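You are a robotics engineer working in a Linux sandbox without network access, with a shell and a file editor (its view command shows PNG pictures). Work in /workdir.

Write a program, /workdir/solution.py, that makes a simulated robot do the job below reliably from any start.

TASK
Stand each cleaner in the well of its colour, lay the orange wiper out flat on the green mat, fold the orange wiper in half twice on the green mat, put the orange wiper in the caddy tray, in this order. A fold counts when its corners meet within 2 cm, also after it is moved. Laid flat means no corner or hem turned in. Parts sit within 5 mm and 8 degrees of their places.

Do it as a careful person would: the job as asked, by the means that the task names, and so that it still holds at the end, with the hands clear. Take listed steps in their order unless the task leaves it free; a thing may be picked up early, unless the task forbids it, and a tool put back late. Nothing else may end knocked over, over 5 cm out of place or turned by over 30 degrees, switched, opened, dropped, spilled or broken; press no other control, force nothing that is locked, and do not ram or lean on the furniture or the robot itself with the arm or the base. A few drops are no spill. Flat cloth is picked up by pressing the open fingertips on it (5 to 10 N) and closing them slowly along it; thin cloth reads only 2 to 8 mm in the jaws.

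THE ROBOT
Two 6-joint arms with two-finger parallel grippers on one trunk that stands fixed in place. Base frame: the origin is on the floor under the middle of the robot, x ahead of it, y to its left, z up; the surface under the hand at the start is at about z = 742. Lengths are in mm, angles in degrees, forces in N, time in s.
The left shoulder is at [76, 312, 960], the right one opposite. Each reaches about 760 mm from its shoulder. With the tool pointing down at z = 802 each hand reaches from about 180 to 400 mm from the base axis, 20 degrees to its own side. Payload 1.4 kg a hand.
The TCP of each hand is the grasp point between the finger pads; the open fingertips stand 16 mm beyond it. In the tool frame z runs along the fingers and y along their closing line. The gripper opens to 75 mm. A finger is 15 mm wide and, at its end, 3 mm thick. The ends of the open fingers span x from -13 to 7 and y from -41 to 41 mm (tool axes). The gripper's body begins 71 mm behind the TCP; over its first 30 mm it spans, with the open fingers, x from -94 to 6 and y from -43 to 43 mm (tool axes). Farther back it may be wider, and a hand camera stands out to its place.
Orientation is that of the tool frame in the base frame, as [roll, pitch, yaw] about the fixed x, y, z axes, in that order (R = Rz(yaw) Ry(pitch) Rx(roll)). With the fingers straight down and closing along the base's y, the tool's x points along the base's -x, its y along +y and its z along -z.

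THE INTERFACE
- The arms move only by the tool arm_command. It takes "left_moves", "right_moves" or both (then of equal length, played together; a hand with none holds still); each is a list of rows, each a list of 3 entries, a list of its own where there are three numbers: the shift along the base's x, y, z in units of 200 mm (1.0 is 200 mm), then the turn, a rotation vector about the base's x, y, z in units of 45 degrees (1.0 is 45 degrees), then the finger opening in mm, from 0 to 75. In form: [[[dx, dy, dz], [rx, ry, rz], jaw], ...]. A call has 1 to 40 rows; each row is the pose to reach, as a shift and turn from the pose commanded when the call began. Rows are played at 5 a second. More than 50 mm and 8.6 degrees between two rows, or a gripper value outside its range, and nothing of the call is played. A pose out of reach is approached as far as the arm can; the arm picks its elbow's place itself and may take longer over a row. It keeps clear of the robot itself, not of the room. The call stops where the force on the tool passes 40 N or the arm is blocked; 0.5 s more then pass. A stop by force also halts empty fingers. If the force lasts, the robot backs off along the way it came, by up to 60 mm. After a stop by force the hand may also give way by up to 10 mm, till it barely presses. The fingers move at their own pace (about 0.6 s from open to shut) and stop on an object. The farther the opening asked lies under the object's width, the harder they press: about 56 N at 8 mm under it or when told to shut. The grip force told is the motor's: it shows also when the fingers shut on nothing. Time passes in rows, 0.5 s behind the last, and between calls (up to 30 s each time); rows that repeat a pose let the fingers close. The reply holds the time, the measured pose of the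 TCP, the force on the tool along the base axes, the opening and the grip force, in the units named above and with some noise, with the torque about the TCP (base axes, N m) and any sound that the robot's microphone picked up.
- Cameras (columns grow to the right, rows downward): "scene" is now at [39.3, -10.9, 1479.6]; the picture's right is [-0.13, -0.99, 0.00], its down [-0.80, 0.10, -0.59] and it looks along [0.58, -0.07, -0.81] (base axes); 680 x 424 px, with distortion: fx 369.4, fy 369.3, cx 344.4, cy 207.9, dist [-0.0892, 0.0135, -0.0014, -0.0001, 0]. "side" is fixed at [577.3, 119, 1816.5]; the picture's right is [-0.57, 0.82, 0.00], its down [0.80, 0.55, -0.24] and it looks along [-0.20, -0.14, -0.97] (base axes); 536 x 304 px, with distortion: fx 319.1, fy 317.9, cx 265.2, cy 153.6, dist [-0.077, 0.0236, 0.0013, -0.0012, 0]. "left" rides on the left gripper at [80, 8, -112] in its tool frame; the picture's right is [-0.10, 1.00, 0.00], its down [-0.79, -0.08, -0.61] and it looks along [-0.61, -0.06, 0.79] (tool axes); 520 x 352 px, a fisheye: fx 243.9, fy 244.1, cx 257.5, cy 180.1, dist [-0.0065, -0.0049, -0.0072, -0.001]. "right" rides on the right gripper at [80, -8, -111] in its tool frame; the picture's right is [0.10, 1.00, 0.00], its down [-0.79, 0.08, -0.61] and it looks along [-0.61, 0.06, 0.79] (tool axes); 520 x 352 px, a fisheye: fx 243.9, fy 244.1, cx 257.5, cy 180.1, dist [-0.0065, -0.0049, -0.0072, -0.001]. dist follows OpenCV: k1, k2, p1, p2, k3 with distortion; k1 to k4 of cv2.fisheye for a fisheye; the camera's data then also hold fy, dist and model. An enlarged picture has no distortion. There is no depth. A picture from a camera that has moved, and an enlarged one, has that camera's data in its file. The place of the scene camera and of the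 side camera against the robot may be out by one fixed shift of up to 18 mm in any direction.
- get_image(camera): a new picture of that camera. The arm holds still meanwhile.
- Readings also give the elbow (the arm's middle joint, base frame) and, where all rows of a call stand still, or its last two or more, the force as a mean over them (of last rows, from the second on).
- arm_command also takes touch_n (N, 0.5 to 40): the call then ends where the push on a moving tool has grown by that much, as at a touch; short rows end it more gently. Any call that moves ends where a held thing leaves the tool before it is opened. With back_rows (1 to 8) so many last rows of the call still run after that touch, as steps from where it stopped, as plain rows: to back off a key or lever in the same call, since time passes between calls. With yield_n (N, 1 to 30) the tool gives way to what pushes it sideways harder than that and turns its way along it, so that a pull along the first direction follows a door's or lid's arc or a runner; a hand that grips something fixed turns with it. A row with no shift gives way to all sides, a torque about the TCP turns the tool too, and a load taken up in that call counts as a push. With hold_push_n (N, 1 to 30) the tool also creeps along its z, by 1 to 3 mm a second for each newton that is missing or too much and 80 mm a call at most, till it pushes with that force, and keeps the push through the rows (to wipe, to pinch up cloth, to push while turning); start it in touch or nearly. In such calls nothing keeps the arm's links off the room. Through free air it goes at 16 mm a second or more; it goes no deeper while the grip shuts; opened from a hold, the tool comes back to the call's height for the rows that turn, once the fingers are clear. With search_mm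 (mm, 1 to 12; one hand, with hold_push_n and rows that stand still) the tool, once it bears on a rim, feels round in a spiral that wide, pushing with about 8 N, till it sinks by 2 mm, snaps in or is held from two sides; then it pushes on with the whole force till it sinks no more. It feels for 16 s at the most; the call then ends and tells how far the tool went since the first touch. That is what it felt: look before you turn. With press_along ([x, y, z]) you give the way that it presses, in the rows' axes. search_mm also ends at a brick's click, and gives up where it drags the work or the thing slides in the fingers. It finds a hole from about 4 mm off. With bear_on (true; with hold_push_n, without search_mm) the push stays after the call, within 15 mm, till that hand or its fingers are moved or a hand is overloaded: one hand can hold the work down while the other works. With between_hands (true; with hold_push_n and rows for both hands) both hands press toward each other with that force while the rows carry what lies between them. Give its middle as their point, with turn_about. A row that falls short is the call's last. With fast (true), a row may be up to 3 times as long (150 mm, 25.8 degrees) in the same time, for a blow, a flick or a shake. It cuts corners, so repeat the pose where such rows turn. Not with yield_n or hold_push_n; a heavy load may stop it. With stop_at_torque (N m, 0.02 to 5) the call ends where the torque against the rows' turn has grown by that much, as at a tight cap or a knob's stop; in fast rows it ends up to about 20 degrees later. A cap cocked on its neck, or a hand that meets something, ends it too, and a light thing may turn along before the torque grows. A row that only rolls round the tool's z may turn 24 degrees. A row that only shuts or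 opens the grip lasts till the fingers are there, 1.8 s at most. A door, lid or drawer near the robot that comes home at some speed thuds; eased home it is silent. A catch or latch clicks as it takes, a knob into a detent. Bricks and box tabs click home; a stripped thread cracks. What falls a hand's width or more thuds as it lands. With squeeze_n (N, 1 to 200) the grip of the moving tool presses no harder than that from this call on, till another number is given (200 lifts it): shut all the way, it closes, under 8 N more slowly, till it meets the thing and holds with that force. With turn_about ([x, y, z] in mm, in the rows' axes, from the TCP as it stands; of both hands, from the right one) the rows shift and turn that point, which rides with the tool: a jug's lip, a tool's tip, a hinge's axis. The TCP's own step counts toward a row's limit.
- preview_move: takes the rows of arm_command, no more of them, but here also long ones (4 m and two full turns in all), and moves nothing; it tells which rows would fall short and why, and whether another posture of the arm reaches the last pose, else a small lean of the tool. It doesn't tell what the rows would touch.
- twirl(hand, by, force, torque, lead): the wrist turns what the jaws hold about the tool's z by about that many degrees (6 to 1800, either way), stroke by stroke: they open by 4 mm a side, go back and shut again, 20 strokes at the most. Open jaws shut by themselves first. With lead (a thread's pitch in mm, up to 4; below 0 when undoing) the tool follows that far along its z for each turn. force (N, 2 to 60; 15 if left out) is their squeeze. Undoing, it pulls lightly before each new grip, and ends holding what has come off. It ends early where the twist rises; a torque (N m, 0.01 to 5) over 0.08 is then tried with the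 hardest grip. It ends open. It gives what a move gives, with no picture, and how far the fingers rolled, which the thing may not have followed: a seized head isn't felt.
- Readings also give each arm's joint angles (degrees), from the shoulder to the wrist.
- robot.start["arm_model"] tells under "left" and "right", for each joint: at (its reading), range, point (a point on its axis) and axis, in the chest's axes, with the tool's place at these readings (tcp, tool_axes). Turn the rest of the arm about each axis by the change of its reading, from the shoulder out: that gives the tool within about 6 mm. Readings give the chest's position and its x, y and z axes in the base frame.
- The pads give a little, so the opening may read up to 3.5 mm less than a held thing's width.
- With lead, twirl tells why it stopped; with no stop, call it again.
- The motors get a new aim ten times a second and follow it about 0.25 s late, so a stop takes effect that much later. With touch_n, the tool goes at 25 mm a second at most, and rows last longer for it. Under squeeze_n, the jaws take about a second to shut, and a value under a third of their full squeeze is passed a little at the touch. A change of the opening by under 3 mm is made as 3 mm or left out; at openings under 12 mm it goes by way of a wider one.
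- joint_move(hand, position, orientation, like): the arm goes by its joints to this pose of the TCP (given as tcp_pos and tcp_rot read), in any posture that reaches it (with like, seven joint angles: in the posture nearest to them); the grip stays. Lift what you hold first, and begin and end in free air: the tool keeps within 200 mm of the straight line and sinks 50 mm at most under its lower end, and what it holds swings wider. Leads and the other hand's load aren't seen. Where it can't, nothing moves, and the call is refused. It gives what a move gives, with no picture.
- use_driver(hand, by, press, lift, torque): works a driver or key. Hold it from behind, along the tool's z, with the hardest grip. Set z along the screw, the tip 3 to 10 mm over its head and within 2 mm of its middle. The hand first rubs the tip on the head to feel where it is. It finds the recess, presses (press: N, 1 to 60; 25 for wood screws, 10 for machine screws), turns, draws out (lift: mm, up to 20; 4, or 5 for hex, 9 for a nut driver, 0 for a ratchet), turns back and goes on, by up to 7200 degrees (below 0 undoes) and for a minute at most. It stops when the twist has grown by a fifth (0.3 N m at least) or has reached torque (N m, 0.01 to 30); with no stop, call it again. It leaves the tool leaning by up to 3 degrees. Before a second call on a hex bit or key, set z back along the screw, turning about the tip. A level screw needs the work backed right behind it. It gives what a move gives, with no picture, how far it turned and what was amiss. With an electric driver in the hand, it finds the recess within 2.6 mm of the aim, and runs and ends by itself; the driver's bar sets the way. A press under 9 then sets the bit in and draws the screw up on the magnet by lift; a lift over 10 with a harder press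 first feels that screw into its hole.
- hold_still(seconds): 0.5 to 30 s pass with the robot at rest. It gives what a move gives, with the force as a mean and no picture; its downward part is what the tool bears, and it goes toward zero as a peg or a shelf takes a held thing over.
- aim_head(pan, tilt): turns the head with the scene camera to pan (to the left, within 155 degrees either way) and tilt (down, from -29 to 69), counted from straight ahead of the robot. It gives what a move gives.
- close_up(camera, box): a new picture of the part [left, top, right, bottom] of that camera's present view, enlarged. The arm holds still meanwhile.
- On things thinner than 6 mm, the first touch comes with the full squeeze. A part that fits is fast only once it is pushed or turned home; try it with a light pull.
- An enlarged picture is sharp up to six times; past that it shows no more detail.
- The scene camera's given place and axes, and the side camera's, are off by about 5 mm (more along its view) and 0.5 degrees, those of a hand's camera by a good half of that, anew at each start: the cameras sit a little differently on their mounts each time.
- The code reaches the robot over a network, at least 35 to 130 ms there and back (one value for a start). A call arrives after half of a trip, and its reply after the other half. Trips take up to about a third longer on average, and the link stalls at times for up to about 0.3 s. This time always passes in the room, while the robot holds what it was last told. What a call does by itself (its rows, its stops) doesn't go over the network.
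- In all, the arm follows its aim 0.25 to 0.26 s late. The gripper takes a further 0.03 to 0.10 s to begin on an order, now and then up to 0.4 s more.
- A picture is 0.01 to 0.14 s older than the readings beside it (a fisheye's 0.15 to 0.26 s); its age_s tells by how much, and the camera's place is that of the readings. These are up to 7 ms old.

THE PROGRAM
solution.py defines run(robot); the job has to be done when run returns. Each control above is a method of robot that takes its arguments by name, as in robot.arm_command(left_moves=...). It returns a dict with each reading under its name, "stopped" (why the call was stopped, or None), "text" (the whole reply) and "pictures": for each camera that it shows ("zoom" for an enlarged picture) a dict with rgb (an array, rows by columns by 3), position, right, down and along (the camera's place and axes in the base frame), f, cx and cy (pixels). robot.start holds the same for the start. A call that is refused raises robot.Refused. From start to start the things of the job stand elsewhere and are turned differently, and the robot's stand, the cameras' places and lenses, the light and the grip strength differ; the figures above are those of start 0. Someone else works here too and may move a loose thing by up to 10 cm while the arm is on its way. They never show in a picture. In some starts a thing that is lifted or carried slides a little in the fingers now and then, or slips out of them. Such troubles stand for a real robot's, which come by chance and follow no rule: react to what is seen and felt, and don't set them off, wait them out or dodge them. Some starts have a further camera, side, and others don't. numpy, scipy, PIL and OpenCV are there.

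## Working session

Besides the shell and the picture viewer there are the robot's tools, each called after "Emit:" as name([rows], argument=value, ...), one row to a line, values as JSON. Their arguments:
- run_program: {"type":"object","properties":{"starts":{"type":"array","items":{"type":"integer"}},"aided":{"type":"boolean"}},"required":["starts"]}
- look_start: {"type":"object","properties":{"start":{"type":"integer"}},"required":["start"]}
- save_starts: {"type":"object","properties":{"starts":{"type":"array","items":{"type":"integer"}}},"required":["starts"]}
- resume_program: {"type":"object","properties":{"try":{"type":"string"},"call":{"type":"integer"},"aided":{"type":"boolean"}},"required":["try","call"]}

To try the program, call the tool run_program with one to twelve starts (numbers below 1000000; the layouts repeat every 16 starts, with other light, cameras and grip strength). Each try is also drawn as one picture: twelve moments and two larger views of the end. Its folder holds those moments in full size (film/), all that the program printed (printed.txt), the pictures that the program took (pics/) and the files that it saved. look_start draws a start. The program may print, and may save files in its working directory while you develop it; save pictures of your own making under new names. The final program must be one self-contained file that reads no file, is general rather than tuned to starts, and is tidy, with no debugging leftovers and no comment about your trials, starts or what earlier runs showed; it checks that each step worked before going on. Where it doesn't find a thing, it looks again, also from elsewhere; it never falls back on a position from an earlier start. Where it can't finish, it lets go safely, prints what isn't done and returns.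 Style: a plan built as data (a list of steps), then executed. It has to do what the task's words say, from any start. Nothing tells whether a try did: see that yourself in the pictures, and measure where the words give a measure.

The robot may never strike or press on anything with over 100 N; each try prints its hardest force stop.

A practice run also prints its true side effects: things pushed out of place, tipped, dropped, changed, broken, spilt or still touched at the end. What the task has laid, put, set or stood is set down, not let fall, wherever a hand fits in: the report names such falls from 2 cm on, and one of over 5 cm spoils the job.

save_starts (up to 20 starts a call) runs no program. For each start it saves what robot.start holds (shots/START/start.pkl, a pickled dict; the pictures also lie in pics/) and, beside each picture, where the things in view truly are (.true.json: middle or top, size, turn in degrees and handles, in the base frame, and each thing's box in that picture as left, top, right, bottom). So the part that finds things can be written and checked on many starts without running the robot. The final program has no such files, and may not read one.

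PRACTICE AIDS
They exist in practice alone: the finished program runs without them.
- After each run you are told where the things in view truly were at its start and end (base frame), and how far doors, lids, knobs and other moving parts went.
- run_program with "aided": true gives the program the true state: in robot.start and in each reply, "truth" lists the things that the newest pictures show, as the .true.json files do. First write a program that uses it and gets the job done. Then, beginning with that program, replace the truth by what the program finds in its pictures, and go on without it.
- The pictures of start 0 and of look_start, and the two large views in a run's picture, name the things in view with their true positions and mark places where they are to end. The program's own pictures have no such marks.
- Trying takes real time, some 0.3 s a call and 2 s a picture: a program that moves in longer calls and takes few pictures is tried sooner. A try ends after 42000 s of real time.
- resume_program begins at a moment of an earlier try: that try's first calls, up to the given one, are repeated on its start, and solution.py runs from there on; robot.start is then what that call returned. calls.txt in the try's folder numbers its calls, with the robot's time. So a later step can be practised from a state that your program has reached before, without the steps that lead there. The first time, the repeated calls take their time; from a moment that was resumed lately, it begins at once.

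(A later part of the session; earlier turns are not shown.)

View /workdir/v/m.png

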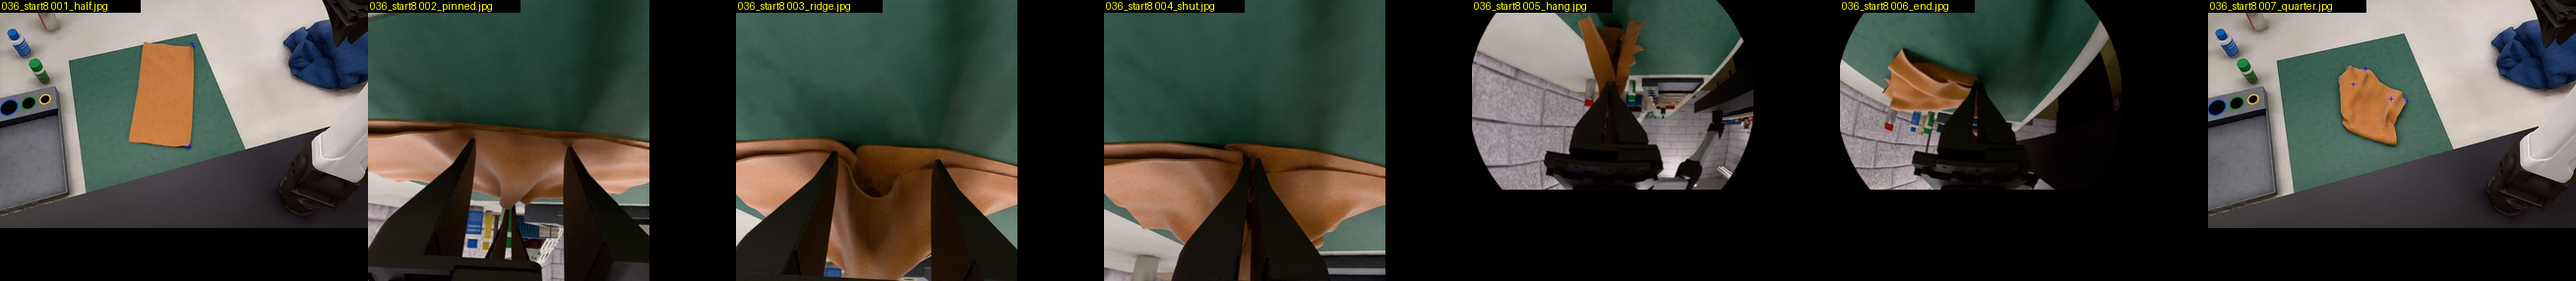

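```bash
cd /workdir && ls . src dev runs && wc -l src/*.py dev/*.py
```

```text
.:
build.sh
dev
mont.py
pics
runs
shots
solution.py
src
start0
v

dev:
__pycache__
armfit.py
calfit.py
calfit2.py
calfit3.py
calfit4.py
capcheck.py
cfg.py
common.py
crop.py
devtools.py
dims.py
ed.py
expA.py
expB.py
expC.py
expD.py
expE.py
expF.py
expG.py
expH.py
expI.py
expJ.py
expK.py
expL.py
expM.py
expN.py
fake.py
footcheck.py
footscan.py
gm.py
last.sh
lib0.py
matsize.py
pinches.py
plancheck.py
poseerr.py
pushes.py
setup.py
sol.py
strip.py
surveycheck.py
trials.py

runs:
002_start0
003_start0
003_start16
004_start0
006_start0
006_start11
006_start2
006_start6
007_start0
007_start2
007_start27
007_start6
008_start0
008_start1
008_start11
008_start14
008_start2
008_start3
008_start4
008_start5
008_start6
008_start7
008_start8
008_start9
009_start0
009_start1
009_start11
009_start2
009_start4
009_start8
010_start0
010_start1
010_start11
010_start2
010_start4
010_start8
011_start0
011_start16
012_start0
012_start1
012_start11
012_start14
012_start2
012_start3
012_start4
012_start5
012_start6
012_start7
012_start8
012_start9
013_start0
013_start1
013_start11
013_start14
013_start2
013_start3
013_start4
013_start5
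013_start6
013_start7
013_start8
013_start9
014_start0
014_start1
014_start11
014_start3
015_start0
015_start1
015_start10
015_start11
015_start14
015_start3
016_start0
016_start1
016_start10
016_start11
016_start12
016_start14
016_start15
016_start2
016_start3
016_start5
016_start8
016_start9
017_start1
017_start10
017_start13
017_start14
017_start15
017_start2
017_start3
017_start4
017_start5
017_start6
017_start7
017_start9
018_start8
019_start8
020_start8
021_start8
022_start8
023_start8
024_start8
025_start8
026_start8
027_start0
027_start8
028_start8
029_start8
030_start8
031_start8
032_start8
033_start8
034_start8
035_start8
036_start8

src:
10_geometry.py
20_rig.py
30_vision.py
40_bench.py
50_cleaners.py
60_cloth.py
   293 src/10_geometry.py
   192 src/20_rig.py
    76 src/30_vision.py
   174 src/40_bench.py
   402 src/50_cleaners.py
   158 src/60_cloth.py
    48 dev/armfit.py
    18 dev/calfit.py
    50 dev/calfit2.py
    46 dev/calfit3.py
    21 dev/calfit4.py
    11 dev/capcheck.py
     1 dev/cfg.py
    32 dev/common.py
     9 dev/crop.py
    63 dev/devtools.py
    23 dev/dims.py
     4 dev/ed.py
    74 dev/expA.py
    23 dev/expB.py
    44 dev/expC.py
    36 dev/expD.py
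    31 dev/expE.py
    72 dev/expF.py
   101 dev/expG.py
    17 dev/expH.py
    18 dev/expI.py
    52 dev/expJ.py
    65 dev/expK.py
    94 dev/expL.py
    27 dev/expM.py
    79 dev/expN.py
    21 dev/fake.py
    24 dev/footcheck.py
    17 dev/footscan.py
    19 dev/gm.py
    89 dev/lib0.py
    34 dev/matsize.py
    12 dev/pinches.py
    20 dev/plancheck.py
    44 dev/poseerr.py
    25 dev/pushes.py
    35 dev/setup.py
  1295 dev/sol.py
    29 dev/strip.py
    13 dev/surveycheck.py
    10 dev/trials.py
  4041 total
```

```bash
cd /workdir && cat src/10_geometry.py src/20_rig.py
```

```text
"""Stand four cleaners in their wells, then spread, fold and stow a wiper.

Lengths are in mm and angles in degrees. Places are given in a frame that is
the robot's base frame as the scene camera sees it, levelled on the green mat.
"""
import functools
import itertools
from collections import namedtuple

import cv2
import numpy as np
from scipy import ndimage, optimize
from scipy.spatial import KDTree
from scipy.spatial.transform import Rotation

HANDS = ("left", "right")
OTHER = {"left": "right", "right": "left"}
SIDE = {"left": 1.0, "right": -1.0}
UP = np.array([0.0, 0.0, 1.0])

MAT_Z, MAT_SIZE = 742.0, 381.0
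TABLE_Z = 740.0
WIPER_SIZE = 296.0
FINGERTIP = np.array([0.0, 0.0, 14.0])

Pose = namedtuple("Pose", "pos rot")


class Trouble(Exception):
    """A step did not work out."""


# ---------------------------------------------------------------- geometry

def vec(*parts):
    return np.hstack(parts).astype(float)


def length(v):
    return np.linalg.norm(v, axis=-1)


def unit(v):
    return v / np.maximum(length(v), 1e-9)[..., None]


def heading(v):
    return np.degrees(np.arctan2(v[..., 1], v[..., 0]))


def toward(angle):
    angle = np.radians(angle)
    return np.stack([np.cos(angle), np.sin(angle)], axis=-1)


def leftward(v):
    return np.stack([-v[..., 1], v[..., 0]], axis=-1)


def wrap(angle, period=360.0):
    return (angle + period / 2) % period - period / 2


def at_height(xy, z):
    xy = np.asarray(xy, float)[..., :2]
    return np.concatenate([xy, np.broadcast_to(z, xy.shape[:-1])[..., None]], axis=-1)


def turn(rotvec):
    shape = np.shape(rotvec)[:-1] + (3, 3)
    return Rotation.from_rotvec(np.reshape(rotvec, (-1, 3)), degrees=True).as_matrix().reshape(shape)


def turn_between(start, end):
    return Rotation.from_matrix(end @ start.T).as_rotvec(degrees=True)


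def tool(azimuth, lean):
    """Tool axes with a level closing line and the fingers leaning toward azimuth."""
    angles = np.stack(np.broadcast_arrays(azimuth, np.negative(lean)), axis=-1)
    return Rotation.from_euler("ZY", angles, degrees=True).as_matrix() * [-1.0, 1.0, -1.0]


def tip_pose(point, rot):
    """The pose that puts the fingertips at a point."""
    return Pose(point - rot @ FINGERTIP, rot)


def tip_of(pose):
    return pose.pos + pose.rot @ FINGERTIP


def stacked(poses):
    return Pose(*map(np.array, zip(*poses)))


def shifted(pose, shift):
    return Pose(pose.pos + shift, pose.rot)


def between(start, end, share):
    return Pose(start.pos + share * (end.pos - start.pos),
                turn(share * turn_between(start.rot, end.rot)) @ start.rot)


# --------------------------------------------------------- arm and gripper

class Arm:
    """The joints of one arm, and how far the hand truly lies from its readings."""

    LIMITS = np.array([[-110.0, -60, 26, -88, -70, -118], [110, 118, 170, 88, 70, 118]])
    WRIST, MOTOR = vec(44.0, 0.0, 166.3), 42.0  # from the wrist to the TCP; the radius of the wrist's motor
    SAG = vec(0, 0.065, 0.1, 0.25, 0.7, 0)  # degrees for each N m that a joint bears
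    # The errors are: six joint zeros, shift and tilt of the base, turn and shift of the camera.
    USUAL_ERRORS = vec(0, -0.6, 0.3, np.zeros(6), 0.1, -0.7, np.zeros(6))
    ERROR_SPREAD = vec(0.5, 0.5, 0.5, 1.3, 1.5, 3, 5, 5, 5, 0.2, 0.3, 0.3, 0.3, 0.3, 2.8, 2.8, 2.8)

    def __init__(self, hand):
        self.base = vec(60, 300 * SIDE[hand], 960)
        self.errors = self.USUAL_ERRORS

    def bearing(self, point):
        return heading(point[..., :2] - self.base[:2])

    def angles(self, pose):
        """Joint angles, from the base to the wrist, for one pose or an array of them."""
        upper_arm, forearm = 264.0, np.hypot(245.0, 60.0)
        wrist = pose.pos - pose.rot @ self.WRIST - self.base
        swing = heading(wrist)
        hand = turn(-np.multiply.outer(swing, UP)) @ pose.rot * [-1, 1, -1]
        pitch = np.arctan2(hand[..., 0, 2], hand[..., 2, 2])
        out = length(wrist[..., :2]) - 20.0 + 74.0 * np.sin(pitch)
        rise = wrist[..., 2] + 74.0 * np.cos(pitch)
        bend = np.arccos(np.clip((out ** 2 + rise ** 2 - upper_arm ** 2 - forearm ** 2)
                                 / (2 * upper_arm * forearm), -1, 1))
        shoulder = np.arctan2(out, rise) - np.arctan2(forearm * np.sin(bend), upper_arm + forearm * np.cos(bend))
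        elbow = bend + np.arctan2(60.0, 245.0)
        return np.degrees(np.stack([np.radians(swing), shoulder, elbow, pitch + np.pi - shoulder - elbow,
                                    -np.arcsin(np.clip(hand[..., 1, 2], -1, 1)),
                                    np.arctan2(hand[..., 1, 0], hand[..., 1, 1])], axis=-1))

    def links(self, angles):
        """Axis and place of each joint, and the pose of the tool."""
        axes, places, place, rot = [], [], self.base, np.eye(3)
        chain = ((2, (20, 0, 0)), (1, (0, 0, 264)), (1, (-60, 0, 245)),
                 (1, (0, 0, -74)), (0, (0, 0, 0)), (2, (-44, 0, -166.3)))
        for angle, (axis, link) in zip(angles - [0, 0, 0, 180, 0, 0], chain):
            axes.append(rot[:, axis])
            places.append(place)
            rot = rot @ turn(angle * np.eye(3)[axis])
            place = place + rot @ link
        return np.array(axes), np.array(places), Pose(place, rot * [-1, 1, -1])

    def slack(self, angles):
        """How far the joints stand from their readings."""
        axes, places, pose = self.links(angles)
        centres = np.vstack([(places[1:4] + places[2:5]) / 2,
                             places[4] + [[0, 0, 30], [15, 0, 90]] @ pose.rot.T])
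        moments = np.cross(centres - places[:, None], -0.00981 * UP) * vec(1.2, 1.0, 0.4, 0.4, 0.7)[:, None]
        return self.errors[:6] + self.SAG * np.triu(np.einsum("jmk,jk->jm", moments, axes), -1).sum(axis=1)

    def true(self, read):
        angles, tilt = self.angles(read), turn(vec(self.errors[9:11], 0))
        pose = self.links(angles + self.slack(angles))[2]
        return Pose(self.base + self.errors[6:9] + tilt @ (pose.pos - self.base), tilt @ pose.rot)

    def true_angles(self, pose):
        tilt = turn(vec(self.errors[9:11], 0))
        return self.angles(Pose(self.base + (pose.pos - self.base - self.errors[6:9]) @ tilt, tilt.T @ pose.rot))

    def told(self, pose):
        """What the arm has to read for the hand to be truly at this pose."""
        angles = self.true_angles(pose)
        return self.links(angles - self.slack(angles))[2]

    def room(self, pose):
        """Degrees left to the nearest joint limit; below 0 if out of reach."""
        angles = self.true_angles(pose) - self.errors[:6]
        return np.minimum(angles - self.LIMITS[0], self.LIMITS[1] - angles).min(axis=-1)

    def motor(self, pose):
        """The middle of the motor that stands out from the wrist, for one pose or an array of them."""
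        wrist = pose.pos - pose.rot @ self.WRIST
        return wrist + 70 * unit(np.cross(pose.rot[..., 2], at_height(leftward(wrist[..., :2] - self.base[:2]), 0)))

    def limbs(self, pose):
        """The upper arm, the forearm and the wrist, as obstacles to the other hand."""
        joints, motor = self.links(self.true_angles(pose))[1], self.motor(pose)
        return [Link(joints[1], joints[2], 60.0), Link(joints[2], joints[3], 55.0),
                Link(joints[3], motor, self.MOTOR), Link(joints[4], motor, self.MOTOR)]

    def clearance(self, pose, points, obstacles):
        """The least distance from points of the tool, and from the wrist's motor, to the obstacles."""
        motor = self.motor(pose)
        return np.min([clearance(pose, points, obstacles)]
                      + [thing.distance(motor) - self.MOTOR for thing in obstacles if not isinstance(thing, Wall)], axis=0)

    def camera(self, read, mount):
        """The true pose of a camera that is said to sit at mount in the tool frame."""
        pose = self.true(read)
        return Pose(pose.pos + pose.rot @ (mount.pos + self.errors[14:]),
                    pose.rot @ turn(self.errors[11:14]) @ mount.rot)

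    def swing_to(self, start, end, draw):
        """Poses on the way that turns all joints evenly, with the hand drawn in on the way by draw."""
        first, last = self.angles(start), self.angles(end)
        poses = []
        for share in np.linspace(0, 1, 21)[1:-1]:
            pose = self.links(first + (last - first) * share)[2]
            poses.append(shifted(pose, vec(-draw * np.sin(np.pi * share) * toward(self.bearing(pose.pos)), 0)))
        return poses + [end]


def gripper_points(opening):
    """Points on the surface of the hand, in the tool frame."""
    points = []
    for z, back, thick in ((15, -8, 3), (5, -13, 4), (-5, -21, 7), (-16, -30, 10), (-28, -41, 15),
                           (-39, -55, 22), (-48, -72, 29), (-55, -95, 31), (-70, -95, 31)):
        for x in np.linspace(back, 7, 2 + int(-back / 14)):
            points += [(x, side * (opening / 2 + out), z)
                       for side in (-1, 1) for out in np.linspace(0, thick, 2 + thick // 16)]
    points += itertools.product(np.linspace(-94, 6, 8), np.linspace(-46, 46, 7), (-64, -88))
    for z in (-105, -125, -145, -170, -200, -240):
        points += [(*(vec(-44, 0) + 32 * toward(angle)), z) for angle in range(0, 360, 30)]
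    points += [(x, 0, -118) for x in range(0, 70, 14)]
    points += itertools.product((66, 84, 102), (-22, 0, 22), (-102, -120, -138))
    return np.array(points, float)


class Post(namedtuple("Post", "centre radius top")):
    """An upright cylinder that stands on the table."""

    def distance(self, points):
        flat = np.sqrt((points[..., 0] - self.centre[0]) ** 2 + (points[..., 1] - self.centre[1]) ** 2)
        return outside(flat - self.radius, points[..., 2] - self.top)


class Block(namedtuple("Block", "centre yaw half bottom top")):
    """An upright box."""

    def distance(self, points):
        (cos, sin), x, y = toward(self.yaw), points[..., 0] - self.centre[0], points[..., 1] - self.centre[1]
        flat = outside(abs(x * cos + y * sin) - self.half[0], abs(y * cos - x * sin) - self.half[1])
        return outside(flat, np.maximum(points[..., 2] - self.top, self.bottom - points[..., 2]))


class Wall(namedtuple("Wall", "point normal")):
    """An upright plane; the free side is the one that the normal points to."""

    def distance(self, points):
        return (points[..., :2] - self.point) @ self.normal


class Link(namedtuple("Link", "start end radius")):
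    """A rod with round ends."""

    def distance(self, points):
        along = self.end - self.start
        share = np.clip((points - self.start) @ along / (along @ along), 0, 1)
        return length(points - self.start - share[..., None] * along) - self.radius


class Cloud(KDTree):
    """A thing that is known by points on its surface."""

    def distance(self, points):
        return self.query(points, distance_upper_bound=90)[0].clip(max=90) - 8


def walls_between(tips):
    """For each hand, a wall half way to the other hand's fingertips, if that hand is at work too."""
    return {hand: [Wall((tip + tips[OTHER[hand]])[:2] / 2, unit((tip - tips[OTHER[hand]])[:2]))]
            if len(tips) > 1 else [] for hand, tip in tips.items()}


def outside(a, b):
    return np.sqrt(np.maximum(a, 0) ** 2 + np.maximum(b, 0) ** 2) + np.minimum(np.maximum(a, b), 0)


def placed(pose, points):
    """Where points of the tool are, for one pose or an array of them."""
    return points @ np.swapaxes(pose.rot, -1, -2) + pose.pos[..., None, :]


def clearance(pose, points, obstacles):
    """The least distance from points of the tool to the obstacles, for one pose or an array of them."""
    cloud = placed(pose, points)
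    return np.min([thing.distance(cloud).min(axis=-1) for thing in obstacles], axis=0)


ROBOT_BODY = {"shelf": Block(vec(0, 0), 0.0, (170.0, 410.0), 805.0, 865.0),
              "left shoulder": Post(vec(60, 300), 76.0, 1030.0), "right shoulder": Post(vec(60, -300), 76.0, 1030.0)}
TABLE = Block(vec(0, 0), 0.0, (2000.0, 2000.0), 0.0, MAT_Z)


# ------------------------------------------------------- cameras and motion

class Picture:
    """A picture together with the place and lens of its camera."""

    def __init__(self, data):
        self.rgb = data["rgb"]
        self.pos = np.array(data["position"], float)
        axes = np.array([data["right"], data["down"], data["along"]], float).T
        self.rot = Rotation.from_matrix(axes).as_matrix()
        self.lens = np.array([[data["f"], 0, data["cx"]], [0, data.get("fy", data["f"]), data["cy"]], [0, 0, 1.0]])
        self.dist = np.array(data["dist"], float) if "dist" in data else np.zeros(5)
        self.fisheye = data.get("model") == "fisheye"
        self.size = vec(self.rgb.shape[1], self.rgb.shape[0])

    def pixels(self, points):
        x, y, z = np.moveaxis((np.asarray(points, float) - self.pos) @ self.rot, -1, 0)
        if self.fisheye:
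            off = np.maximum(np.hypot(x, y), 1e-9)
            angle = np.minimum(np.arctan2(off, z), 1.3)
            scale = angle * np.polyval(vec(self.dist[::-1], 1), angle ** 2) / off
            x, y = x * scale, y * scale
        else:
            k1, k2, p1, p2, k3 = self.dist
            x, y = x / np.maximum(z, 1e-3), y / np.maximum(z, 1e-3)
            r2 = x * x + y * y
            scale = np.polyval([k3, k2, k1, 1], np.minimum(r2, 2.5))
            x, y = (x * scale + 2 * p1 * x * y + p2 * (r2 + 2 * x * x),
                    y * scale + 2 * p2 * x * y + p1 * (r2 + 2 * y * y))
        return np.stack([x, y], axis=-1) * self.lens.diagonal()[:2] + self.lens[:2, 2]

    def rays(self, pixels):
        pixels = np.asarray(pixels, float)
        flat = pixels.reshape(-1, 1, 2)
        if self.fisheye:
            plane = cv2.fisheye.undistortPoints(flat, self.lens, self.dist)
        else:
            plane = cv2.undistortPointsIter(flat, self.lens, self.dist, None, None, (3, 20, 1e-6))
        return unit(at_height(plane.reshape(pixels.shape), 1.0)) @ self.rot.T

    def places(self, pixels, z):
        """Where the rays through these pixels come down to height z."""
        return strike(self.pos, self.rays(pixels), z)

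    def inside(self, pixels, margin=0):
        return np.all((pixels >= margin) & (pixels <= self.size - 1 - margin), axis=-1)


def strike(origin, rays, z):
    return origin[:2] + rays[..., :2] * ((z - origin[2]) / np.minimum(rays[..., 2], -1e-3))[..., None]


def sample(image, pixels):
    """Interpolated values of an image at any array of pixel places."""
    if image.ndim == 3:
        return np.stack([sample(image[..., k], pixels) for k in range(image.shape[2])], axis=-1)
    return ndimage.map_coordinates(image, [pixels[..., 1], pixels[..., 0]], np.float32, order=1, mode="nearest")


class Rig:
    """The robot, with the corrections found for its arms and its scene camera."""

    def __init__(self, robot):
        self.robot = robot
        self.state = dict(robot.start)
        self.arms = {hand: Arm(hand) for hand in HANDS}
        self.jaw = {hand: min(75.0, self.width(hand)) for hand in HANDS}
        self.scene_error = Pose(np.zeros(3), np.eye(3))
        self.lenses = dict(robot.start["pictures"])
        self.mounts = {hand: self.mount(hand, Picture(self.lenses[hand])) for hand in HANDS}

    def call(self, control, **arguments):
        try:
            reply = getattr(self.robot, control)(**arguments)
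        except self.robot.Refused as refusal:
            raise Trouble(f"{control} was refused: {refusal}") from None
        self.state.update(reply)
        return reply

    def reading(self, hand):
        return Pose(vec(self.state[hand + "_tcp_pos"]),
                    Rotation.from_euler("xyz", self.state[hand + "_tcp_rot"], degrees=True).as_matrix())

    def pose(self, hand):
        return self.arms[hand].true(self.reading(hand))

    def tip(self, hand):
        return tip_of(self.pose(hand))

    def width(self, hand):
        return self.state[hand + "_width"]

    def mount(self, hand, picture):
        read = self.reading(hand)
        return Pose((picture.pos - read.pos) @ read.rot, read.rot.T @ picture.rot)

    def placed(self, camera, data):
        picture = Picture(data)
        if camera == "scene":
            picture.pos, picture.rot = picture.pos + self.scene_error.pos, self.scene_error.rot @ picture.rot
        else:
            picture.pos, picture.rot = self.arms[camera].camera(self.reading(camera), self.mount(camera, picture))
        return picture

    def look(self, camera):
        self.lenses[camera] = self.call("get_image", camera=camera)["pictures"][camera]
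        return self.placed(camera, self.lenses[camera])

    def view(self, camera):
        """The geometry of a camera's whole view as it is now, without a new picture."""
        picture = self.placed(camera, self.lenses[camera])
        if camera != "scene":
            picture.pos, picture.rot = self.arms[camera].camera(self.reading(camera), self.mounts[camera])
        return picture

    def look_at(self, camera, points):
        """An enlarged picture that takes in these points."""
        view = self.view(camera)
        pixels = np.clip(view.pixels(points).reshape(-1, 2), 0, view.size)
        middle = (pixels.min(axis=0) + pixels.max(axis=0)) / 2
        half = np.minimum(np.maximum(np.ptp(pixels, axis=0) / 2 + 2, view.size / 12), view.size / 2)
        middle = np.clip(middle, half, view.size - half)
        box = [int(edge) for edge in vec(middle - half, middle + half)]
        return self.placed(camera, self.call("close_up", camera=camera, box=box)["pictures"]["zoom"])

    def wait(self, seconds):
        self.call("hold_still", seconds=seconds)

    def play(self, tracks, jaws=None, **options):
        """Play one reading a row for each hand in tracks; tell why the motion stopped, if it did."""
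        count = len(next(iter(tracks.values())))
        openings = {hand: np.broadcast_to((jaws or {}).get(hand, self.jaw[hand]), count) for hand in tracks}
        origins, done = {hand: self.reading(hand) for hand in tracks}, 0
        while done < count:
            rows = {hand: np.array([[(pose.pos - origins[hand].pos) / 200, turn_between(origins[hand].rot, pose.rot) / 45]
                                    for pose in track[done:done + 40]]) for hand, track in tracks.items()}
            # A call holds 40 rows at most, and its turn is kept well under half a circle.
            take = min(np.argmax(np.append(length(part[:, 1]) > 2.2, True)) for part in rows.values())
            stopped = self.call("arm_command", **options, **{
                hand + "_moves": [row.tolist() + [float(jaw)] for row, jaw in zip(part[:take], openings[hand][done:])]
                for hand, part in rows.items()})["stopped"]
            done += take
            origins = {hand: track[done - 1] for hand, track in tracks.items()}
            self.jaw.update({hand: float(openings[hand][done - 1]) for hand in tracks})
            if stopped:
                return stopped
            for hand, goal in origins.items():
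                if "hold_push_n" not in options and length(self.reading(hand).pos - goal.pos) > 38:
                    return f"the {hand} hand fell short"
        return None

    def try_move(self, routes, step=44.0, jaws=None, **options):
        """Lead the hands through their waypoints together, at up to step mm a row; tell why they stopped early."""
        routes = {hand: [self.reading(hand)] + [self.arms[hand].told(pose) for pose in
                                                (route if isinstance(route, list) else [route])]
                  for hand, route in routes.items()}
        legs = np.max([[max(length(b.pos - a.pos) / step, length(turn_between(a.rot, b.rot)) / 7.4, 1e-3)
                        for a, b in zip(route, route[1:])] for route in routes.values()], axis=0)
        ends = np.cumsum(vec(0, legs))
        pace = np.ones(int(np.ceil(ends[-1])) + (1 if ends[-1] > 2 else 0))
        pace[[0, -1]] = 0.5 if ends[-1] > 2 else 1.0
        marks = np.interp(np.cumsum(pace) / pace.sum() * ends[-1], ends, np.arange(len(ends)))
        leg = np.minimum(marks.astype(int), len(legs) - 1)
        tracks = {hand: [between(route[k], route[k + 1], mark - k) for k, mark in zip(leg, marks)]
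                  for hand, route in routes.items()}
        return self.play(tracks, jaws, **options)

    def move(self, routes, step=44.0, jaws=None, **options):
        stopped = self.try_move(routes, step, jaws, **options)
        if stopped:
            raise Trouble(f"a move ended early: {stopped}")

    def nudge(self, hand, pose):
        """Make a short move and let the hand come to rest."""
        start, goal = self.reading(hand), self.arms[hand].told(pose)
        count = 1 + int(max(length(goal.pos - start.pos) / 8, length(turn_between(start.rot, goal.rot)) / 4))
        stopped = self.play({hand: [between(start, goal, (k + 1) / count) for k in range(count)] + [goal]})
        if stopped:
            raise Trouble(f"a move ended early: {stopped}")

    def settle(self, poses, within=1.5):
        """Correct the hands till they rest at these poses."""
        for _ in range(4):
            if max(length(tip_of(pose) - self.tip(hand)) for hand, pose in poses.items()) < within:
                return
            self.move(poses, step=15)

    def stand(self, jaws, **options):
        """Play rows that stand still; jaws holds each hand's openings, one a row."""
        return self.play({hand: [self.reading(hand)] * len(row) for hand, row in jaws.items()}, jaws, **options)
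```

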